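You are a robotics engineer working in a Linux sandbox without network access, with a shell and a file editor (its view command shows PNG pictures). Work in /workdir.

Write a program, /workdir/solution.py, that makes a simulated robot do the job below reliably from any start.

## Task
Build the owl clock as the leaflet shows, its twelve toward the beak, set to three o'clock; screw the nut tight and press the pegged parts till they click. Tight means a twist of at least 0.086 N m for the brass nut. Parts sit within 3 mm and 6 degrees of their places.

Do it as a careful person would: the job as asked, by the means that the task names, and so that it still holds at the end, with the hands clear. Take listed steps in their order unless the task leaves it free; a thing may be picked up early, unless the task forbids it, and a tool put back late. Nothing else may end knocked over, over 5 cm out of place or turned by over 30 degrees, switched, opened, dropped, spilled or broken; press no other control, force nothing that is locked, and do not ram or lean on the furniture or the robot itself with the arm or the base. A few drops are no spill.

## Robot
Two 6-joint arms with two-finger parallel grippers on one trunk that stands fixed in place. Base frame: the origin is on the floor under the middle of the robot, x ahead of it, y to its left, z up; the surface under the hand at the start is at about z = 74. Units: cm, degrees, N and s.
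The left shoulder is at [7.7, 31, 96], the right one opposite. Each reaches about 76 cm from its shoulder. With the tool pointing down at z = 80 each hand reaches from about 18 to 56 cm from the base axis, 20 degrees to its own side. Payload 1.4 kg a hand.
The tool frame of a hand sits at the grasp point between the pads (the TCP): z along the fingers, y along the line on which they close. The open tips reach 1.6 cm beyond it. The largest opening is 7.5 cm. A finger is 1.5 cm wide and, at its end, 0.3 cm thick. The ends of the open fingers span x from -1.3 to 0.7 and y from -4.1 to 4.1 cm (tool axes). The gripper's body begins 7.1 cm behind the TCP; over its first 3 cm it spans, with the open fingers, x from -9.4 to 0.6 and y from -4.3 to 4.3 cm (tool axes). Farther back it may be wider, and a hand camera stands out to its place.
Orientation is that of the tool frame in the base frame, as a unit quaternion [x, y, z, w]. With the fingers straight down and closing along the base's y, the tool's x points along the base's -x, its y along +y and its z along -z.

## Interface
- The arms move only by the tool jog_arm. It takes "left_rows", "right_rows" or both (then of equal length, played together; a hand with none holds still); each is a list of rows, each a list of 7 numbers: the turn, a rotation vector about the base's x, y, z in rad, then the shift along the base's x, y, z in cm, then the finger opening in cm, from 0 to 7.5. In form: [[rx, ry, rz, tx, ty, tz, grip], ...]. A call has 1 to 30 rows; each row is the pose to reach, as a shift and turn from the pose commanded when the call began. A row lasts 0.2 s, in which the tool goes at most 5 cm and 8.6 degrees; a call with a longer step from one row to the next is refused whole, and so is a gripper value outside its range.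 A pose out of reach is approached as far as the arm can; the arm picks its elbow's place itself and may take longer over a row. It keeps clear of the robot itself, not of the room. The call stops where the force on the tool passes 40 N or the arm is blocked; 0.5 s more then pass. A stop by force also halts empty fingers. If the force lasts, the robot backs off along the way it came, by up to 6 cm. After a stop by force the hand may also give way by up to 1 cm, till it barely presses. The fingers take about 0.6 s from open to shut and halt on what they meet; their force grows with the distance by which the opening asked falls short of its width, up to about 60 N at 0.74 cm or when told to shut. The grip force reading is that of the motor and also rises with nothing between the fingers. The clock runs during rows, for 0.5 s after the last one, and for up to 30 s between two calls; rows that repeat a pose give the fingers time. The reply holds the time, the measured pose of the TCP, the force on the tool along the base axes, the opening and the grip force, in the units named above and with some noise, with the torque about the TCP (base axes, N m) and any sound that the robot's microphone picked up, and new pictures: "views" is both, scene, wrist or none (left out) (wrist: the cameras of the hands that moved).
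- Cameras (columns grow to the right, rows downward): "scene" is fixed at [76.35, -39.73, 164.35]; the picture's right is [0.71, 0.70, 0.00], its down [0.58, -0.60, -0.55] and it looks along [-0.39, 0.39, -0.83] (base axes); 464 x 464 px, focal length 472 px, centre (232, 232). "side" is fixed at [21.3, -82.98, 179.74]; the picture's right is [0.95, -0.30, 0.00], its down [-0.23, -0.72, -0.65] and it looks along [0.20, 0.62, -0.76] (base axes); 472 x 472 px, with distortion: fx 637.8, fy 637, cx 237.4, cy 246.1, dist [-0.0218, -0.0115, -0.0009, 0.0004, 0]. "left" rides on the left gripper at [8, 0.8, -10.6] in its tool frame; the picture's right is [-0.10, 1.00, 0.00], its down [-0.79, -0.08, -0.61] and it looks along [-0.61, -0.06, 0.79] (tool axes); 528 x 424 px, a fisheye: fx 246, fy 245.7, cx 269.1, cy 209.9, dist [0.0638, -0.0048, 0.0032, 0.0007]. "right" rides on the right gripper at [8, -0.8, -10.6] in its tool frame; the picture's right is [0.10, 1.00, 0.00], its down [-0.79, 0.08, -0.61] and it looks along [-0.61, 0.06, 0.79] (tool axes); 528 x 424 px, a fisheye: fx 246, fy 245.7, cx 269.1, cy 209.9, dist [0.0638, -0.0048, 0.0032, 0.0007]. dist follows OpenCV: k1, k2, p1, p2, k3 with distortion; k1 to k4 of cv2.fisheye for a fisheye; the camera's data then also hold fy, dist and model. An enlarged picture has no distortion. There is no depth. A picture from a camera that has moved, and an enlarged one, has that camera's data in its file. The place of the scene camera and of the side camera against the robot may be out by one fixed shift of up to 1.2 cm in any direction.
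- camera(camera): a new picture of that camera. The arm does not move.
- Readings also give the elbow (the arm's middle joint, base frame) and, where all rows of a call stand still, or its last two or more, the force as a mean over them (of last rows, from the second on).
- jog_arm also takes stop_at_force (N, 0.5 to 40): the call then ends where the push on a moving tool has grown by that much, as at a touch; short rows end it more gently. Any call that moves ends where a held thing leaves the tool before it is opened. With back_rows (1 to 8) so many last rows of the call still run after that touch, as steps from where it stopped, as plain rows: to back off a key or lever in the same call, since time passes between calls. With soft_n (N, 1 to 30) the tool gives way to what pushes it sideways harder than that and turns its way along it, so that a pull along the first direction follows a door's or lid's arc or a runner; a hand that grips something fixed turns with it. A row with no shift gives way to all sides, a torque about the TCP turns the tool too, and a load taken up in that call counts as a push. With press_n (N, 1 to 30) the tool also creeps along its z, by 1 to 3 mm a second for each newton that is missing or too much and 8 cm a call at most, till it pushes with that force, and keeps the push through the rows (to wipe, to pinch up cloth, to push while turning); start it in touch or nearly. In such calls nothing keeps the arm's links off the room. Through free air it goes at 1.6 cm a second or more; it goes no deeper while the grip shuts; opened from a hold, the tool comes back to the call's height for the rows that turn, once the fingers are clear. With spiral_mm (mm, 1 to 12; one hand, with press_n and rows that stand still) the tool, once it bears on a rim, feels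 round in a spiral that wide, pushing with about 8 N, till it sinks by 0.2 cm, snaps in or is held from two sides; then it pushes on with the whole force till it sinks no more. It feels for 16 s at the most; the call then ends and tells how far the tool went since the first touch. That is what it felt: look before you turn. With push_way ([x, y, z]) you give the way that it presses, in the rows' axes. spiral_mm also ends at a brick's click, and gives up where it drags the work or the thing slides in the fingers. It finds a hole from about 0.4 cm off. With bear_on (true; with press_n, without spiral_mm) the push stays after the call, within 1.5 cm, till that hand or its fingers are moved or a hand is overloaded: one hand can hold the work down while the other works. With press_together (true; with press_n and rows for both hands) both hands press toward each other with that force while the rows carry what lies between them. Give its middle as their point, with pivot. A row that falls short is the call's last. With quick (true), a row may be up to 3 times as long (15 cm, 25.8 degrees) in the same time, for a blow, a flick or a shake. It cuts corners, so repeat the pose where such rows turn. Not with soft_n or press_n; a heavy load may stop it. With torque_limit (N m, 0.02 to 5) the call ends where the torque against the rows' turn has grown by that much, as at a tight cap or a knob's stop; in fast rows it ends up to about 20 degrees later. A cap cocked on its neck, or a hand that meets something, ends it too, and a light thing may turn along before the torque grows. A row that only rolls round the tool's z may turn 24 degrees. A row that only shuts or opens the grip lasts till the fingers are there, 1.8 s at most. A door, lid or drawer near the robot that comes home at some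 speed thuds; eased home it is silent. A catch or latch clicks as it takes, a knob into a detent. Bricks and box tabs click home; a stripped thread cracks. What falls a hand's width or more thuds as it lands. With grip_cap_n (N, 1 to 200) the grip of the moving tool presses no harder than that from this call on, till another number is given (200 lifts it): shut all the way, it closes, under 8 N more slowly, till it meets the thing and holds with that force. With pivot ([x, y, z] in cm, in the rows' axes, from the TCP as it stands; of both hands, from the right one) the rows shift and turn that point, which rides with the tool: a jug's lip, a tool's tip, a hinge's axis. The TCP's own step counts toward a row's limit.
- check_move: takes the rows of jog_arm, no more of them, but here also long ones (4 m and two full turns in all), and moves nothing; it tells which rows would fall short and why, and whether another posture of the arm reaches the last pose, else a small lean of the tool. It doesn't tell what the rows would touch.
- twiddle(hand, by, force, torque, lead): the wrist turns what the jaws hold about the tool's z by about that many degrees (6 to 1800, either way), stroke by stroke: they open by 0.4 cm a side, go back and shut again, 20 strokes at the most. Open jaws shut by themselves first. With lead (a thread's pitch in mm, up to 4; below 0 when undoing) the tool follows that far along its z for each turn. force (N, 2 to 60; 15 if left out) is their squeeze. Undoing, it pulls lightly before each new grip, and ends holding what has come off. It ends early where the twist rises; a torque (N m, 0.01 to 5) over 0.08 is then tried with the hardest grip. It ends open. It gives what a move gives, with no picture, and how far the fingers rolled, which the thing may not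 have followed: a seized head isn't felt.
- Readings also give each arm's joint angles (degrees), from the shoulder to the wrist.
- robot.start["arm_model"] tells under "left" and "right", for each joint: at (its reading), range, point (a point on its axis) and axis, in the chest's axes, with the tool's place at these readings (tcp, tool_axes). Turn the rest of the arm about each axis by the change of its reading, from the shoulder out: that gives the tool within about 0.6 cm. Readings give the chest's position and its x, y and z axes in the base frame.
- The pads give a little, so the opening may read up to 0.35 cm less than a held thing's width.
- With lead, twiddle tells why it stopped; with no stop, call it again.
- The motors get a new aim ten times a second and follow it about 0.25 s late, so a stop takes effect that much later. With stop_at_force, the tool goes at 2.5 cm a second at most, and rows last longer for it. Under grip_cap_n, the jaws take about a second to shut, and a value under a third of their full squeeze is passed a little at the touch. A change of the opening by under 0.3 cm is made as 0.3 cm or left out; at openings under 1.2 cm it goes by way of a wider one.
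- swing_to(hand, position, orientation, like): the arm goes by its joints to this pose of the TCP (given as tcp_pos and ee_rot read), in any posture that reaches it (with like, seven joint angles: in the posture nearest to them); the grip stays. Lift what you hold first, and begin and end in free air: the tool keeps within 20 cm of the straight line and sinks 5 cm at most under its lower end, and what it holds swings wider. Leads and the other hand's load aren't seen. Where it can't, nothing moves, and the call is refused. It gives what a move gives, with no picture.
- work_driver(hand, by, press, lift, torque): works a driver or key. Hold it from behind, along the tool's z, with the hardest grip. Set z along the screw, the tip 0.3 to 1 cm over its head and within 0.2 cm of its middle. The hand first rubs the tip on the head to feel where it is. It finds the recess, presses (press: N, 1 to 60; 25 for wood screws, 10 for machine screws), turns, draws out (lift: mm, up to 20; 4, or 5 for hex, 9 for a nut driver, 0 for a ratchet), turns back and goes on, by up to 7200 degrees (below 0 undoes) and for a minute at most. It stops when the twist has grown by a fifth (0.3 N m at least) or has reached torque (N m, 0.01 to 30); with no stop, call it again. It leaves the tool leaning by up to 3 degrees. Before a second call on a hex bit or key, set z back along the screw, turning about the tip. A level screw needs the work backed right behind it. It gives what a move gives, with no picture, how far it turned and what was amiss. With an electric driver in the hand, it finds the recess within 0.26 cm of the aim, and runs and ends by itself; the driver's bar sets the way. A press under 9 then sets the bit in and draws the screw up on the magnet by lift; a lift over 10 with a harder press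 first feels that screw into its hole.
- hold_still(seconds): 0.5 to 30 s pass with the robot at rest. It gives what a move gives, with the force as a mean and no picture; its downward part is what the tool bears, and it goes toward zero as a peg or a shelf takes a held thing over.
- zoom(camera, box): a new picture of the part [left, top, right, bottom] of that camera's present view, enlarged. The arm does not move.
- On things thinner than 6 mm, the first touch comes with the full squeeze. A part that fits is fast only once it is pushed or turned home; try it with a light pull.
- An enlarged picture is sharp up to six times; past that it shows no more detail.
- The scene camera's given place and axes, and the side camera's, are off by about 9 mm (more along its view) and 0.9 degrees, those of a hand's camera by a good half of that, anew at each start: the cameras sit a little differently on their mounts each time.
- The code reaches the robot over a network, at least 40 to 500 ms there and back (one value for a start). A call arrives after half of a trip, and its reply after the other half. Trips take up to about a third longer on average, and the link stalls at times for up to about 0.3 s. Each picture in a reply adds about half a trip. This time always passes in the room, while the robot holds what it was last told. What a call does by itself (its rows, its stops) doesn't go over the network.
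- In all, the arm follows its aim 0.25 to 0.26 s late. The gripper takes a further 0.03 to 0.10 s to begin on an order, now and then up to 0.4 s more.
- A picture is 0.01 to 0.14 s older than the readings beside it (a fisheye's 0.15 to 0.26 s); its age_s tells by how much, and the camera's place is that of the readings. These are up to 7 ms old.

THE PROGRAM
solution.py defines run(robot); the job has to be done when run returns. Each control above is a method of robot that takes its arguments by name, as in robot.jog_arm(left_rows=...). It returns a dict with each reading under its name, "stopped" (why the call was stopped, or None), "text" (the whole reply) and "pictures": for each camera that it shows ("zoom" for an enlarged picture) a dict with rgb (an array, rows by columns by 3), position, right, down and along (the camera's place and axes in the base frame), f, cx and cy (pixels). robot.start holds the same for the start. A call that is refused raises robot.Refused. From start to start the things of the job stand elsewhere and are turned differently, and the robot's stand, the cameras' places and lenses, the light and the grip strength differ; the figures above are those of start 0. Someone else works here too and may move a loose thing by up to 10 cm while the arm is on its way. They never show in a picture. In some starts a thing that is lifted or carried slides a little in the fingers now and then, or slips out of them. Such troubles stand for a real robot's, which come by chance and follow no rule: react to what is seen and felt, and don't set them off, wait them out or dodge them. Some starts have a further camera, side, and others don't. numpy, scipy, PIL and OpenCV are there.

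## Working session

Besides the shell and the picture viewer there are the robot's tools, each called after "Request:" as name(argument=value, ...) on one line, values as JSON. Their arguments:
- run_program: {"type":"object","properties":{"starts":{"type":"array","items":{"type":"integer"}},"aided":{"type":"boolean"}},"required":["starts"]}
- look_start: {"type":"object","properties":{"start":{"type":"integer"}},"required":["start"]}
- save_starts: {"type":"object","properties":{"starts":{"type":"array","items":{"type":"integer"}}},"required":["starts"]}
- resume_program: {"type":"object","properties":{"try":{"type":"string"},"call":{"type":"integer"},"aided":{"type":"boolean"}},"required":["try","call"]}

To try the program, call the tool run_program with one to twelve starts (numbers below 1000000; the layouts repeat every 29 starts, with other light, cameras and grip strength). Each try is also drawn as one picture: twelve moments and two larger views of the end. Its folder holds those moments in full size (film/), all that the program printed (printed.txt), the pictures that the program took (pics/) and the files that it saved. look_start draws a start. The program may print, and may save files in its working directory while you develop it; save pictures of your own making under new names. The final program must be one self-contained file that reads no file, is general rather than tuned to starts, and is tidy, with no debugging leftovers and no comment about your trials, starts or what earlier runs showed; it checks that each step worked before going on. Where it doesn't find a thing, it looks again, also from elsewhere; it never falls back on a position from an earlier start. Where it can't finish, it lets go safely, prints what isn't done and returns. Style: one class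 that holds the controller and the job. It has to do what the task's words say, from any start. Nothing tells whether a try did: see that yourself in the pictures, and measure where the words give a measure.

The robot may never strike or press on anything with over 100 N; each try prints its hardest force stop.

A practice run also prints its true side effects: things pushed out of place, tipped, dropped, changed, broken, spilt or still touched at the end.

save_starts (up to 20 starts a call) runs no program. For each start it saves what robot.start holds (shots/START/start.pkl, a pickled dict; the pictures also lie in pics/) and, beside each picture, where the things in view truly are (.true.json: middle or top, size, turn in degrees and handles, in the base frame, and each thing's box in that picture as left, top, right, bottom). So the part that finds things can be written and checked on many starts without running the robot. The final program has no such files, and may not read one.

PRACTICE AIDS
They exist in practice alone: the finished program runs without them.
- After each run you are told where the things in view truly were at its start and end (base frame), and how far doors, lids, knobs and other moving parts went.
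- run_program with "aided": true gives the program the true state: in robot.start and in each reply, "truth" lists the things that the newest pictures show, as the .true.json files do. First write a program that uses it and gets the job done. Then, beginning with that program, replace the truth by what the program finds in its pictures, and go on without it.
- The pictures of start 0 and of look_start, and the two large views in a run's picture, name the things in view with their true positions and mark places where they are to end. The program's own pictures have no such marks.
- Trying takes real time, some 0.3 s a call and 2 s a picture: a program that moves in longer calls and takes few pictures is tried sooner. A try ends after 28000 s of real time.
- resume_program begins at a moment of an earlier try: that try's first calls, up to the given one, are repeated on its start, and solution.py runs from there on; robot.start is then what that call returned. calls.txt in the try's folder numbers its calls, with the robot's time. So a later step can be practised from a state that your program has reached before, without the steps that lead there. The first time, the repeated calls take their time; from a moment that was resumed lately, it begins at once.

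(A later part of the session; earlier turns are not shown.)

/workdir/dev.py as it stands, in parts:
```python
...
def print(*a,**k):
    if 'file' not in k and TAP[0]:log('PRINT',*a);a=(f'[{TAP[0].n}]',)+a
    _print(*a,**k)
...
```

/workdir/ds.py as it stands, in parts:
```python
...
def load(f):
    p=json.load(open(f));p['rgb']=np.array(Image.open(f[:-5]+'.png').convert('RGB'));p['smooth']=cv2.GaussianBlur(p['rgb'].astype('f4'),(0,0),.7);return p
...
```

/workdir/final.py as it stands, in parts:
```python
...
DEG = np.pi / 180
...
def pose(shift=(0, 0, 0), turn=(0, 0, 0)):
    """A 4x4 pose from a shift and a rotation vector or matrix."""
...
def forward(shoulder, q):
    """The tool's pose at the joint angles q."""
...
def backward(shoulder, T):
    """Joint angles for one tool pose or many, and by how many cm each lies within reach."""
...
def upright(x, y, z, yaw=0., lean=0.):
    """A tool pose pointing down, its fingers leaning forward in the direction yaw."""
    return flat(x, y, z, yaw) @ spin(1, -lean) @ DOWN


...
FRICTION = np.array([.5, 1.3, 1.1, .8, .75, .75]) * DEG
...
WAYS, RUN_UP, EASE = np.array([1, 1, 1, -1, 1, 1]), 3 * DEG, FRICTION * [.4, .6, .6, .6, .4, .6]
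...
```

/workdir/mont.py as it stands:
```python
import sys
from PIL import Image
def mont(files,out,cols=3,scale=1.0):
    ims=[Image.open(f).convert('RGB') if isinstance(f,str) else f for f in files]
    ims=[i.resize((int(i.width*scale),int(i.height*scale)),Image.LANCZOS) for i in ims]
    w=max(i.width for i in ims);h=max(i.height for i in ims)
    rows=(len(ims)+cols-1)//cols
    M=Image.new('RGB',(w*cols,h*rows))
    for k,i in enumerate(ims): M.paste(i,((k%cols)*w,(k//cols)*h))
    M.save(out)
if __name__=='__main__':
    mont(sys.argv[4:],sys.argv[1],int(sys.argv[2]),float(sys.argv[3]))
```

View /workdir/runs/031_start30/film.png

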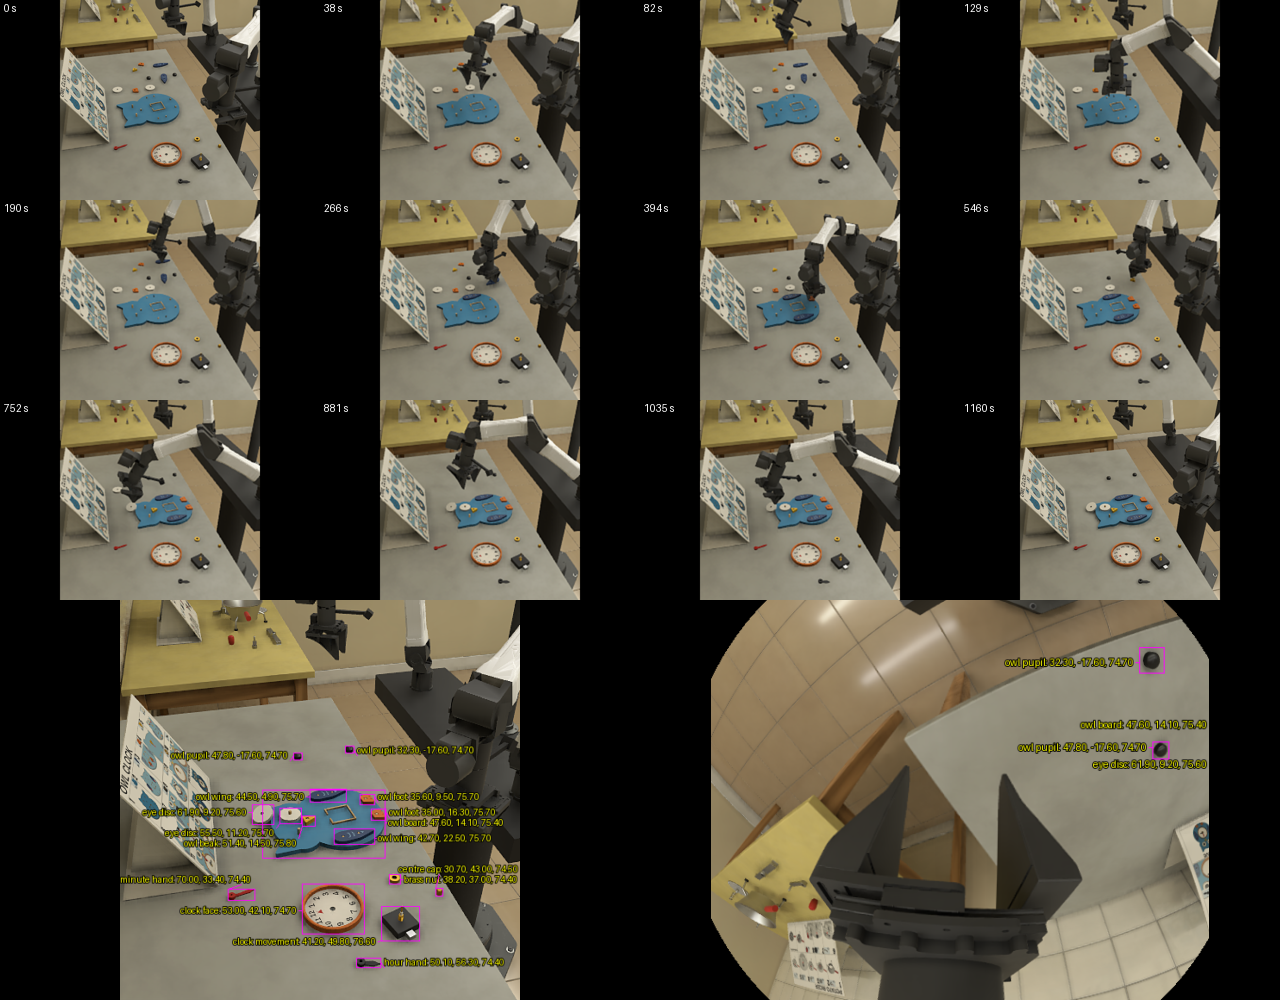

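```bash
cd /workdir && R=runs/031_start30/pics && python mont.py tmp/m.png 4 .75 $R/335_left.png $R/338_left.png $R/339_zoom.png $R/347_left.png $R/348_zoom.png $R/353_zoom.png $R/356_left.png $R/358_left.png $R/362_left.png $R/375_zoom.png $R/377_zoom.png $R/380_zoom.png; sed -n '310,375p' runs/031_start30/calls.txt | tr '\n' ';'
```

```text
310 668.8 s jog_arm;311 669.2 s camera;312 674.4 s jog_arm;313 674.8 s camera;314 676.3 s zoom;315 680.1 s jog_arm;316 680.5 s camera;317 681.2 s zoom;318 686.5 s jog_arm;319 686.8 s camera;320 687.5 s zoom;321 691.2 s jog_arm;322 691.6 s camera;323 692.7 s zoom;324 696.4 s jog_arm;325 696.8 s camera;326 698.0 s zoom;327 702.8 s jog_arm;328 703.1 s camera;329 704.5 s zoom;330 710.2 s jog_arm;331 710.7 s zoom;332 714.2 s jog_arm;333 714.6 s zoom;334 715.2 s zoom;335 718.9 s jog_arm;336 719.2 s camera;337 720.5 s zoom;338 724.2 s jog_arm;339 724.6 s camera;340 725.8 s zoom;341 729.8 s jog_arm;342 730.2 s camera;343 731.3 s zoom;344 736.6 s jog_arm;345 737.0 s zoom;346 740.5 s jog_arm;347 741.0 s zoom;348 741.6 s zoom;349 745.6 s jog_arm;350 746.0 s camera;351 747.2 s zoom;352 752.2 s jog_arm;353 752.5 s zoom;354 756.0 s jog_arm;355 756.3 s camera;356 757.6 s zoom;357 761.1 s jog_arm;358 761.5 s camera;359 762.7 s zoom;360 766.7 s jog_arm;361 767.1 s camera;362 768.3 s zoom;363 775.0 s jog_arm;364 781.0 s jog_arm;365 781.4 s zoom;366 784.9 s jog_arm;367 785.2 s zoom;368 787.7 s jog_arm;369 790.0 s jog_arm;370 792.3 s jog_arm;371 794.4 s jog_arm;372 794.8 s zoom;373 796.9 s jog_arm;374 797.2 s zoom;375 802.2 s jog_arm;
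```

View /workdir/tmp/m.png

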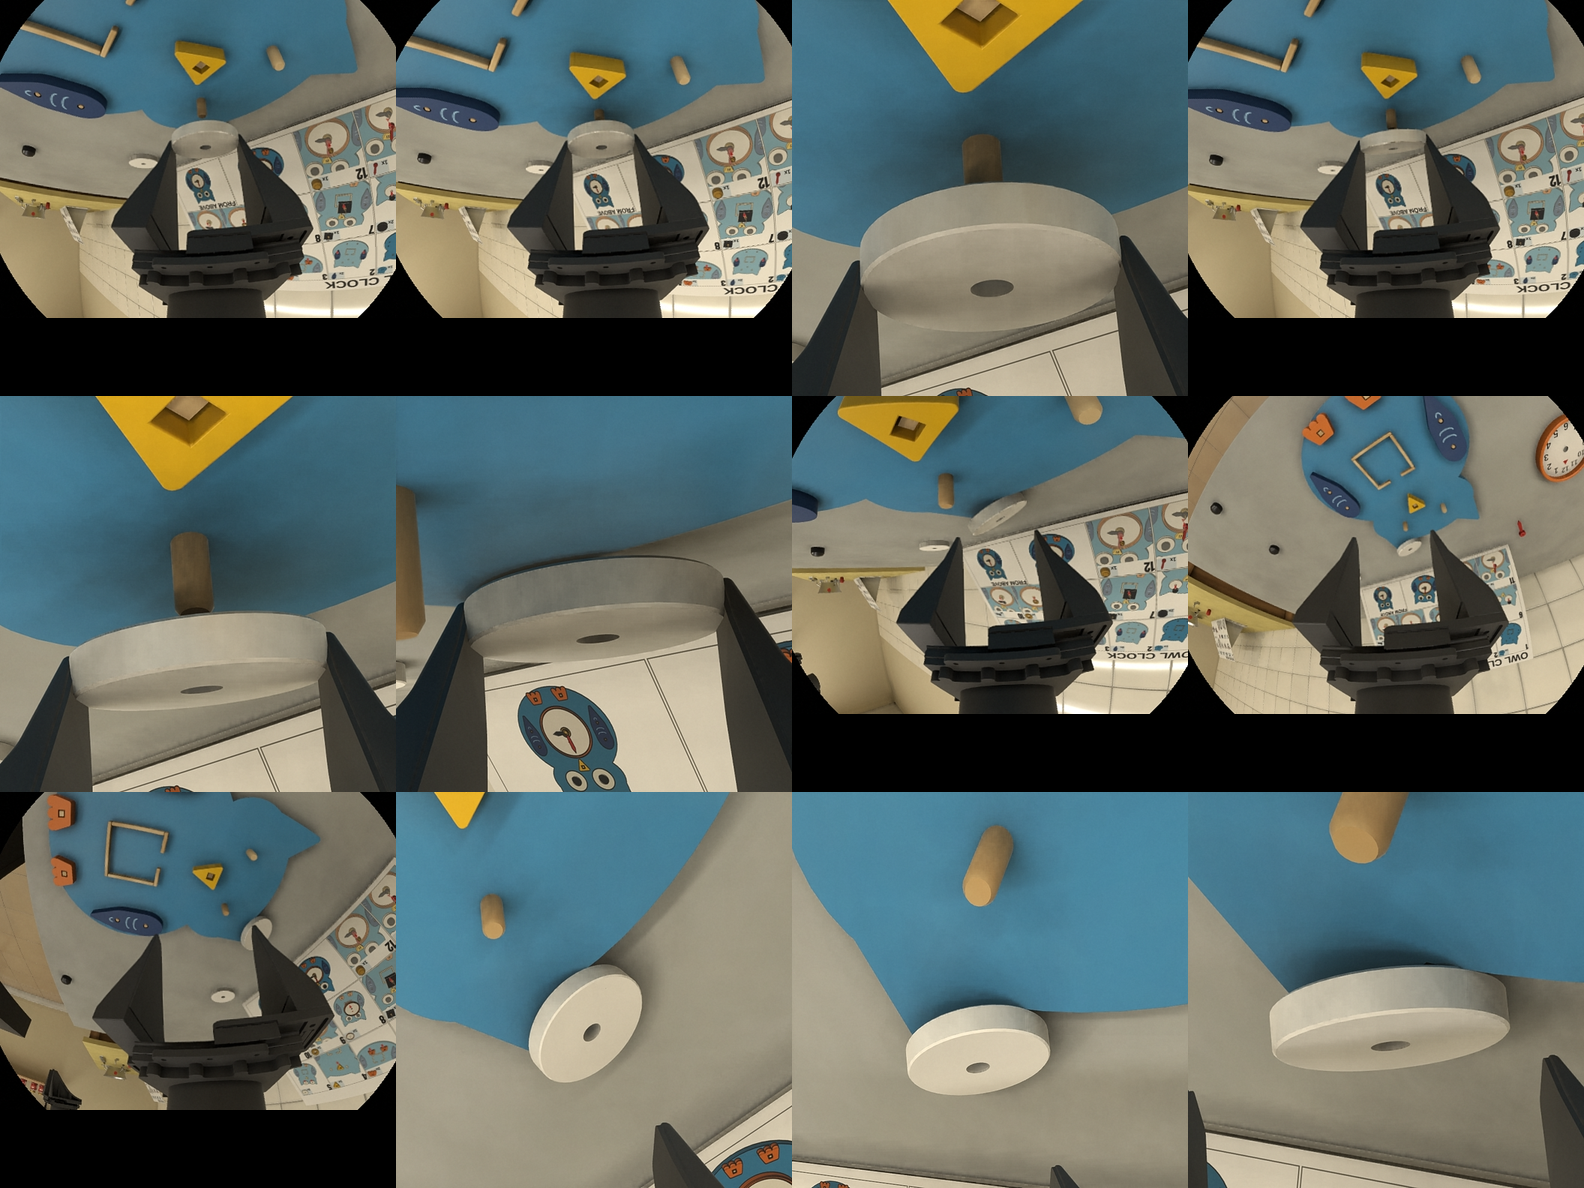

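```bash
cd /workdir && sed -n '286,312p' runs/031_start30/calls.txt | tr '\n' ';'; echo; cat runs/031_start30/pics/348_zoom.json; echo; python - <<'E'
import json,numpy as np
for n in '331_zoom 333_zoom 335_left 338_left 347_left 348_zoom 353_zoom 356_left'.split():
    d=json.load(open(f'/workdir/runs/031_start30/pics/{n}.json'));print(n,np.round(d['position'],2),np.round(d['along'],3))
E
ls runs/031_start30/film
```

```text
286 617.7 s jog_arm;287 618.0 s zoom;288 620.1 s jog_arm;289 620.5 s zoom;290 625.1 s jog_arm;291 625.5 s camera;292 626.2 s zoom;293 630.4 s jog_arm;294 630.8 s camera;295 631.4 s zoom;296 635.5 s jog_arm;297 639.0 s jog_arm;298 642.5 s jog_arm;299 644.9 s jog_arm;300 647.3 s jog_arm;301 651.1 s jog_arm;302 651.4 s camera;303 652.1 s zoom;304 657.0 s jog_arm;305 660.4 s jog_arm;306 662.7 s jog_arm;307 664.6 s jog_arm;308 665.0 s zoom;309 666.8 s jog_arm;310 668.8 s jog_arm;311 669.2 s camera;312 674.4 s jog_arm;
{"position": [52.66, 17.89, 84.0], "right": [0.7269, 0.6814, 0.0856], "down": [0.171, -0.3003, 0.9384], "along": [0.6651, -0.6675, -0.3348], "f": 945.5, "cx": 247.1, "cy": 435.3, "age_s": 0.21}
331_zoom [36.46 -6.13 80.79] [ 0.931 -0.102 -0.35 ]
333_zoom [36.53 -5.82 81.63] [ 0.927 -0.092 -0.363]
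335_left [52.63 18.18 85.42] [ 0.671 -0.656 -0.345]
338_left [52.81 17.91 83.9 ] [ 0.664 -0.671 -0.33 ]
347_left [52.66 17.89 84.  ] [ 0.665 -0.668 -0.335]
348_zoom [52.66 17.89 84.  ] [ 0.665 -0.668 -0.335]
353_zoom [51.79 18.96 78.7 ] [ 0.714 -0.692 -0.105]
356_left [51.66 18.84 80.95] [ 0.71  -0.694 -0.116]
00_0s.png
01_38s.png
02_82s.png
03_129s.png
04_190s.png
05_266s.png
06_394s.png
07_546s.png
08_752s.png
09_881s.png
10_1035s.png
11_1160s.png
```

```bash
cd /workdir && python - <<'E'
from dev import *
sh=np.array([6,30,96.])
def q(l,z=79):return backward(sh,upright(61.3,9.3,z,-45*DEG,l*DEG)@pose((0,0,0)))[0]
a,b=q(39),q(52.5)
print(a/DEG,b/DEG)
away=b-WAYS*(RUN_UP+2*FRICTION)
rising=np.where([0,1,1,0,0,0],away,a)
for x in (a,rising,away,b):print(forward(sh,x)[:3,3])
E
grep -n -i "force\|stop" runs/031_start35/calls.txt | head; cat > pc.py <<'E'
"pc.py run : list pictures with camera places"
import sys,glob,json,numpy as np
d,a,b=sys.argv[1],int(sys.argv[2]),int(sys.argv[3])
for f in sorted(glob.glob(f'runs/{d}/pics/*.json'),key=lambda f:int(f.split('/')[-1].split('_')[0])):
    n=f.split('/')[-1][:-5]
    if a<=int(n.split('_')[0])<=b:
        j=json.load(open(f));print(n,np.round(j['position'],1).tolist(),round(j['along'][2],2),end=' | ')
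E
python pc.py 031_start35 480 760 | fold -w 230
```

```text
[ 17.347  59.438  64.542  20.369  73.018 -22.156] [ 15.49   53.587  84.332  -6.516  66.996 -19.012]
[61.3  9.3 79. ]
[56.685 10.742 81.417]
[64.762 11.808 87.136]
[61.3  9.3 79. ]
480_zoom [53.6, -11.2, 83.0] -0.14 | 482_zoom [53.9, -11.5, 78.7] -0.13 | 487_zoom [53.6, -11.6, 77.5] -0.15 | 489_zoom [53.3, -11.5, 78.6] -0.16 | 491_zoom [30.0, -11.6, 80.0] -0.17 | 496_zoom [30.2, -11.7, 80.4] -0.14 | 499_zoom
 [32.5, -7.3, 90.5] -0.7 | 501_zoom [32.6, -7.3, 86.6] -0.69 | 506_zoom [32.4, -7.1, 85.3] -0.7 | 508_zoom [32.5, -6.9, 86.6] -0.71 | 510_left [52.0, 6.1, 90.1] -0.7 | 511_zoom [52.1, 6.1, 90.1] -0.7 | 513_left [52.1, 6.2, 88.4] -
0.7 | 514_zoom [52.1, 6.2, 88.4] -0.7 | 525_left [52.0, 6.3, 89.5] -0.7 | 526_zoom [52.0, 6.3, 89.6] -0.7 | 528_zoom [42.0, 24.9, 91.4] -0.7 | 530_zoom [42.2, 24.8, 88.2] -0.69 | 540_zoom [44.4, 25.1, 91.6] -0.7 | 542_zoom [36.7, 
27.8, 91.7] -0.7 | 544_zoom [37.0, 27.6, 88.1] -0.68 | 548_zoom [36.7, 27.6, 86.7] -0.7 | 550_zoom [36.5, 27.7, 88.2] -0.7 | 553_left [49.1, 18.9, 90.0] -0.67 | 554_zoom [49.1, 18.9, 90.0] -0.67 | 556_left [49.1, 18.6, 88.7] -0.68
 | 557_zoom [49.1, 18.6, 88.7] -0.68 | 567_left [49.1, 18.8, 88.6] -0.68 | 568_zoom [49.1, 18.8, 88.6] -0.68 | 573_left [49.3, 18.8, 88.6] -0.67 | 574_zoom [49.3, 18.8, 88.6] -0.67 | 580_left [49.1, 18.6, 88.7] -0.67 | 581_zoom [4
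9.1, 18.6, 88.7] -0.67 | 587_left [49.4, 18.9, 88.6] -0.67 | 588_zoom [49.4, 18.9, 88.6] -0.67 | 594_left [49.4, 18.9, 88.7] -0.67 | 595_zoom [49.4, 18.9, 88.7] -0.67 | 600_left [49.4, 18.9, 88.6] -0.67 | 601_zoom [49.4, 18.9, 88.
6] -0.67 | 608_left [49.2, 18.8, 88.5] -0.66 | 609_zoom [49.2, 18.7, 88.5] -0.66 | 617_left [49.3, 18.7, 88.5] -0.66 | 618_zoom [49.3, 18.7, 88.5] -0.66 | 624_zoom [40.1, 22.6, 89.0] -0.67 | 629_zoom [39.7, 23.0, 88.9] -0.68 | 631
_zoom [49.6, 16.2, 91.6] -0.7 | 633_zoom [50.1, 16.0, 88.5] -0.7 | 639_zoom [49.7, 15.7, 86.8] -0.7 | 641_zoom [49.5, 15.9, 88.1] -0.7 | 644_left [37.2, 20.0, 90.0] -0.69 | 645_zoom [37.2, 20.0, 90.0] -0.69 | 647_left [37.4, 19.8,
 88.8] -0.69 | 648_zoom [37.4, 19.8, 88.8] -0.69 | 660_left [37.2, 20.0, 90.6] -0.69 | 661_zoom [37.2, 20.0, 90.6] -0.69 | 663_zoom [47.5, 44.3, 90.4] -0.69 | 665_zoom [48.0, 44.0, 86.7] -0.69 | 668_zoom [47.6, 44.0, 85.4] -0.69 |
 670_zoom [47.6, 44.2, 86.8] -0.69 | 673_left [33.4, 4.6, 94.0] -0.7 | 674_zoom [33.4, 4.5, 94.0] -0.7 | 676_left [33.5, 4.6, 92.4] -0.7 | 677_zoom [33.5, 4.6, 92.3] -0.7 | 680_zoom [33.7, 4.7, 88.6] -0.71 | 683_left [33.6, 4.8, 9
1.0] -0.72 | 684_zoom [33.6, 4.8, 91.0] -0.72 | 686_zoom [28.1, 45.4, 91.4] -0.79 | 688_zoom [28.4, 45.2, 87.3] -0.77 | 692_zoom [28.2, 45.1, 86.3] -0.79 | 694_zoom [28.0, 45.2, 87.9] -0.79 | 696_left [39.0, 4.3, 94.7] -0.79 | 697
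_zoom [39.0, 4.3, 94.7] -0.79 | 699_left [39.0, 4.2, 93.1] -0.79 | 700_zoom [39.0, 4.2, 93.1] -0.79 | 704_zoom [39.0, 4.2, 90.4] -0.79 | 713_left [41.9, 3.2, 91.6] -0.8 | 714_zoom [41.9, 3.2, 91.6] -0.8 | 726_left [42.0, 3.2, 91.5
] -0.8 | 727_zoom [42.0, 3.2, 91.5] -0.8 | 740_left [42.0, 3.3, 91.5] -0.8 | 741_zoom [42.0, 3.3, 91.5] -0.8 | 752_left [42.0, 3.3, 91.5] -0.8 | 753_zoom [42.0, 3.2, 91.5] -0.8 | 
```

View /workdir/runs/031_start35/film.png

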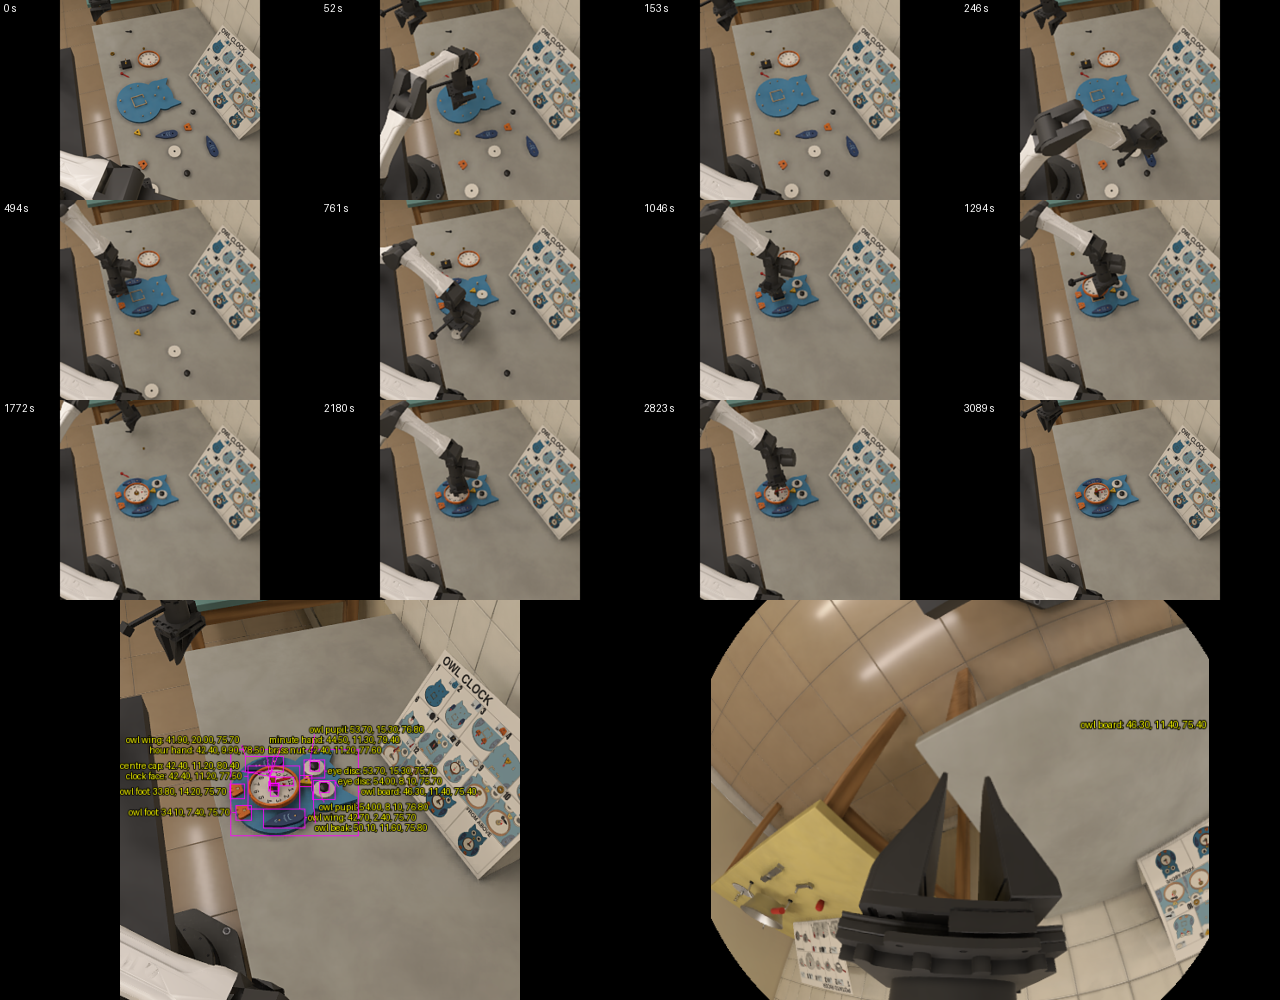

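```bash
cd /workdir && R=runs/031_start35/pics; python pc.py 031_start35 960 1700 | tr '|' '\n' | grep zoom | awk '{printf "%s%s%s%s ", $1,$2,$3,$4}' | fold -w 230; python mont.py tmp/m.png 4 .75 $R/525_left.png $R/528_zoom.png $R/530_zoom.png $R/540_zoom.png $R/542_zoom.png $R/544_zoom.png $R/553_left.png $R/557_zoom.png; grep -n " s " runs/031_start35/calls.txt | sed -n '455,485p' | cut -d: -f2 | tr '\n' ';'
```

```text
963_zoom[41.8,20.8,91.8] 975_zoom[42.0,20.8,91.7] 984_zoom[41.9,21.0,91.8] 986_zoom[28.6,-6.5,87.3] 991_zoom[29.2,-5.9,88.5] 993_zoom[37.6,-13.3,91.0] 995_zoom[37.5,-13.5,87.5] 999_zoom[37.6,-13.3,86.3] 1001_zoom[37.9,-13.2,87.6] 
1004_zoom[42.2,19.8,94.4] 1007_zoom[42.1,19.6,92.8] 1014_zoom[42.0,19.5,92.7] 1020_zoom[42.0,19.6,92.8] 1027_zoom[42.1,19.7,92.8] 1034_zoom[41.8,19.6,92.8] 1041_zoom[42.1,19.8,92.8] 1048_zoom[42.0,19.5,92.8] 1054_zoom[42.1,19.8,92
.6] 1060_zoom[42.1,19.6,92.8] 1066_zoom[39.3,-15.6,88.1] 1071_zoom[39.5,-15.3,88.9] 1073_zoom[26.3,-9.0,88.9] 1075_zoom[25.9,-9.5,85.2] 1080_zoom[25.9,-9.1,84.0] 1082_zoom[26.3,-9.2,85.7] 1085_zoom[41.9,22.3,91.8] 1088_zoom[41.8,2
2.1,90.2] 1097_zoom[41.9,21.9,90.5] 1105_zoom[42.1,21.8,90.4] 1112_zoom[41.9,21.9,90.4] 1124_zoom[42.0,22.1,90.5] 1135_zoom[42.0,21.8,90.4] 1141_zoom[42.1,22.1,90.4] 1149_zoom[42.1,22.1,90.2] 1156_zoom[41.8,21.8,90.2] 1162_zoom[25
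.5,-10.6,85.3] 1168_zoom[26.2,-10.7,86.0] 1172_zoom[24.3,-21.4,91.2] 1174_zoom[24.5,-20.9,87.0] 1178_zoom[24.2,-21.4,86.3] 1180_zoom[24.2,-21.2,88.1] 1182_zoom[27.6,-10.5,88.8] 1187_zoom[27.7,-10.5,89.1] 1190_zoom[28.7,-17.5,90.7]
 1192_zoom[29.1,-17.6,86.9] 1197_zoom[28.8,-17.4,85.4] 1199_zoom[29.0,-17.2,86.9] 1202_zoom[41.9,21.0,93.4] 1205_zoom[42.0,20.9,91.7] 1212_zoom[42.0,21.0,91.8] 1219_zoom[42.0,21.1,91.8] 1229_zoom[42.1,20.9,91.9] 1236_zoom[42.0,21.
0,91.8] 1243_zoom[41.9,21.0,91.8] 1249_zoom[42.0,20.8,91.7] 1256_zoom[41.8,21.2,91.7] 1265_zoom[42.0,20.9,91.7] 1271_zoom[24.6,-24.1,87.5] 1276_zoom[25.1,-23.8,88.1] 1278_zoom[23.8,-9.7,88.9] 1280_zoom[23.6,-10.0,85.1] 1286_zoom[2
3.8,-9.8,84.0] 1288_zoom[23.8,-9.6,85.0] 1291_zoom[42.1,22.2,92.0] 1294_zoom[42.0,22.0,90.4] 1302_zoom[41.8,21.8,90.3] 1309_zoom[42.0,21.9,90.4] 1317_zoom[41.9,21.8,90.4] 1323_zoom[42.1,21.8,90.5] 1332_zoom[41.8,22.2,90.3] 1341_zo
om[41.8,22.1,90.5] 1348_zoom[41.9,21.6,90.4] 1354_zoom[42.2,22.1,90.5] 1360_zoom[42.1,31.3,86.1] 1365_zoom[42.0,31.2,86.3] 1367_zoom[40.3,23.2,90.1] 1369_zoom[40.8,23.2,86.2] 1374_zoom[40.4,23.1,85.1] 1376_zoom[40.1,23.3,86.5] 137
9_zoom[41.9,20.9,93.2] 1382_zoom[42.1,20.6,91.8] 1391_zoom[41.9,20.7,91.8] 1397_zoom[41.9,20.8,91.7] 1410_zoom[41.9,20.9,91.8] 1413_zoom[21.8,-15.4,87.6] 1418_zoom[22.2,-15.0,88.4] 1420_zoom[25.4,-20.9,91.1] 1422_zoom[25.1,-21.2,8
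7.9] 1426_zoom[25.0,-21.2,86.7] 1428_zoom[25.2,-21.0,87.7] 1431_zoom[42.0,19.7,94.2] 1434_zoom[42.0,19.8,92.6] 1445_zoom[42.0,19.9,92.9] 1451_zoom[42.0,20.0,92.9] 1465_zoom[41.8,20.2,94.4] 455 948.8 s jog_arm;456 949.1 s zoom;457 954.0 s jog_arm;458 954.3 s camera;459 954.9 s zoom;460 958.6 s jog_arm;461 959.0 s camera;462 959.6 s zoom;463 963.4 s jog_arm;464 965.6 s jog_arm;465 966.7 s jog_arm;466 968.5 s jog_arm;467 970.3 s jog_arm;468 972.2 s jog_arm;469 974.0 s jog_arm;470 975.6 s jog_arm;471 976.9 s jog_arm;472 978.9 s jog_arm;473 979.2 s camera;474 979.9 s zoom;475 984.4 s jog_arm;476 984.7 s zoom;477 988.3 s jog_arm;478 988.6 s zoom;479 992.4 s jog_arm;480 994.6 s jog_arm;481 996.9 s jog_arm;482 999.1 s jog_arm;483 1001.1 s jog_arm;484 1002.2 s jog_arm;485 1003.5 s swing_to;
```

View /workdir/tmp/m.png

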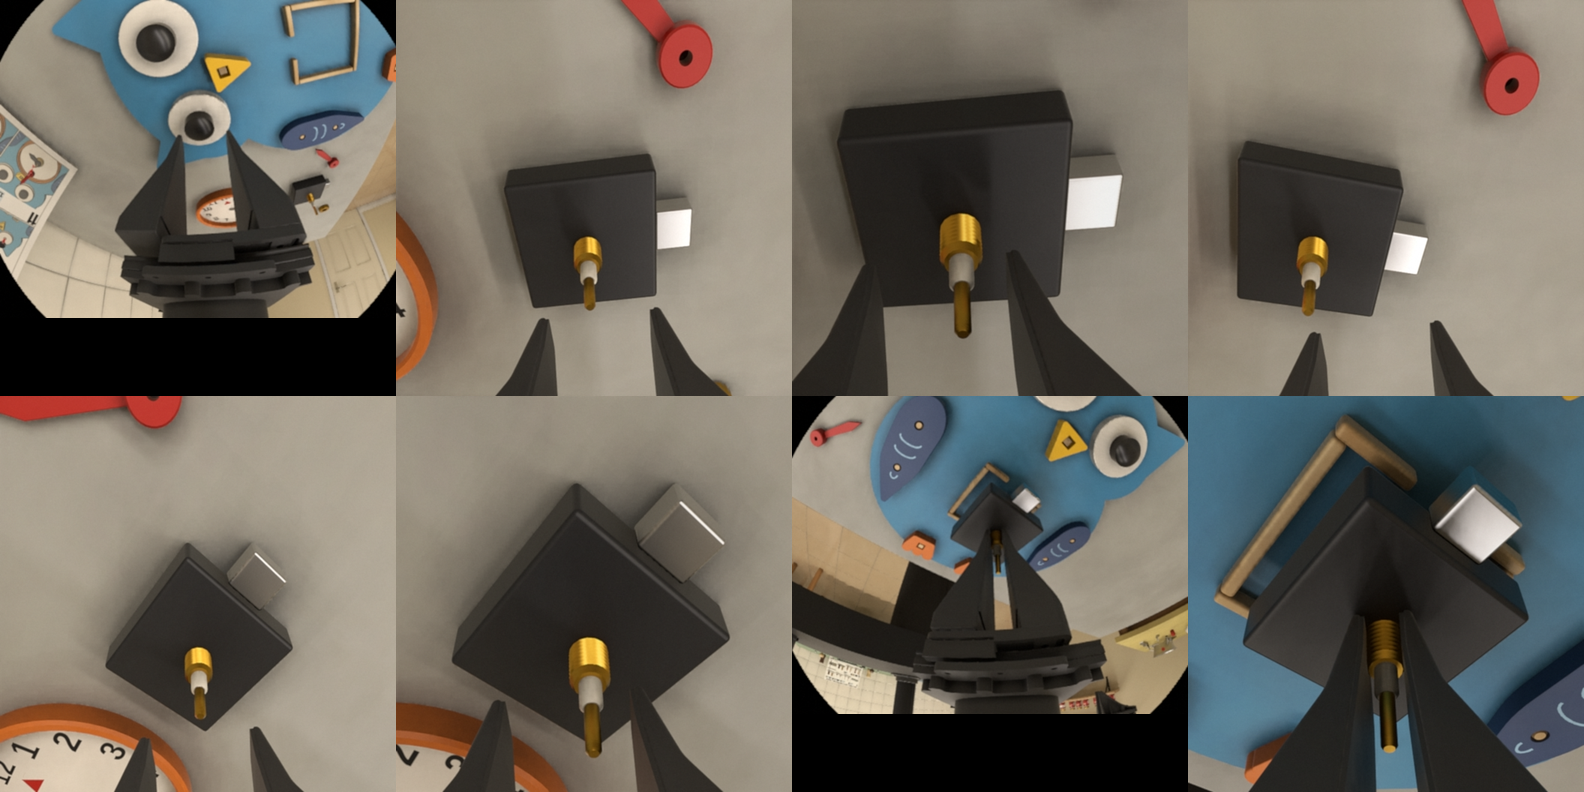

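```bash
cd /workdir && python - <<'E'
import glob,re,numpy as np
D={}
for f in sorted(glob.glob('runs/02[5-9]*/log.txt')+glob.glob('runs/030*/log.txt')):
    for l in open(f):
        m=re.match(r'\[(\d+)\] dip (\w+) (\d+) (\d+) \[\s*(\S+)\s+(\S+?)\s*\] (\S+) (\S+)',l)
        if m:D.setdefault(m[2],[]).append(float(m[8]))
for k,v in D.items():print(k,' '.join(f'{x*100:.0f}' for x in sorted(v)))
E
R=runs/031_start35/pics; python mont.py tmp/m.png 4 .75 $R/963_zoom.png $R/975_zoom.png $R/984_zoom.png $R/1007_zoom.png $R/1014_zoom.png $R/1088_zoom.png $R/1205_zoom.png $R/1382_zoom.png $R/1410_zoom.png $R/1434_zoom.png $R/1451_zoom.png $R/1465_zoom.png
```

```text
wing -1 -0 11 27 28 39 40 42 43 48 49 50 51 52 53 54 57 58 60 60 60 61 64 64 67 71 73 73 74 75 76 77 85 88 89
foot -2 0 -0 1 1 2 2 3 5 6 7 8 10 11 12 41 45 51 51 52 52 54 54 54 55 55 56 57 58 59 61 61 63 64 65 66 67 67 68 71 72 73 77 82 84
beak 7 14 15 16 17 34 35 37 40 48 56 57 62 70 71 74 75 80 80 82
eye 3 3 3 5 6 6 7 8 8 9 9 9 10 10 10 10 11 11 11 11 12 12 12 12 12 13 14 14 14 15 15 15 16 18 18 19 36 40 41 41 43 52 53 53 53 53 55 55 63 63 68 70 73 74 83 83 83 85 86 86 94 107 132 147 149 170 172
pupil -277 -275 -275 -270 -270 -266 -265 -259 -257 -255 -252 -251 8 9 9 9 10 10 11 12 12 12 14 14 15 15 16 17 18 18 18 18 19 39 42 46 48 50 57 58 58 60 60 60 62 64 64 65 66 67 67 67 68 69 69 70 70 73 75 75 78
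movement -56 -20 -8 -2 -2 -1 -0 -0 0 1 1 1 1 1 1 2 3 3 4 4 4 4 5 5 5 5 6 6 6 8 11 11 21 24 25 28 41 44 44 46 47 47 48 48 49 51 51 51 56 58
face 45 49 50 63 67 70 75 75 88 91 105 109 114
nut 34 54 56 57 61 64 64 69 72 84 85 86
hour -1 9 44 54 54 59 62 66 66 76 79 85 97
minute 2 2 2 2 3 3 4 4 4 5 5 6 6 6 7 11 45 50 53 59 60 60 64 67 73 78
cap -8 -4 -3 -2 -1 -1 -1 -0 -0 1 1 2 3 3 3 4 8 37 40 40 44 44 45 45 47 47 47
```

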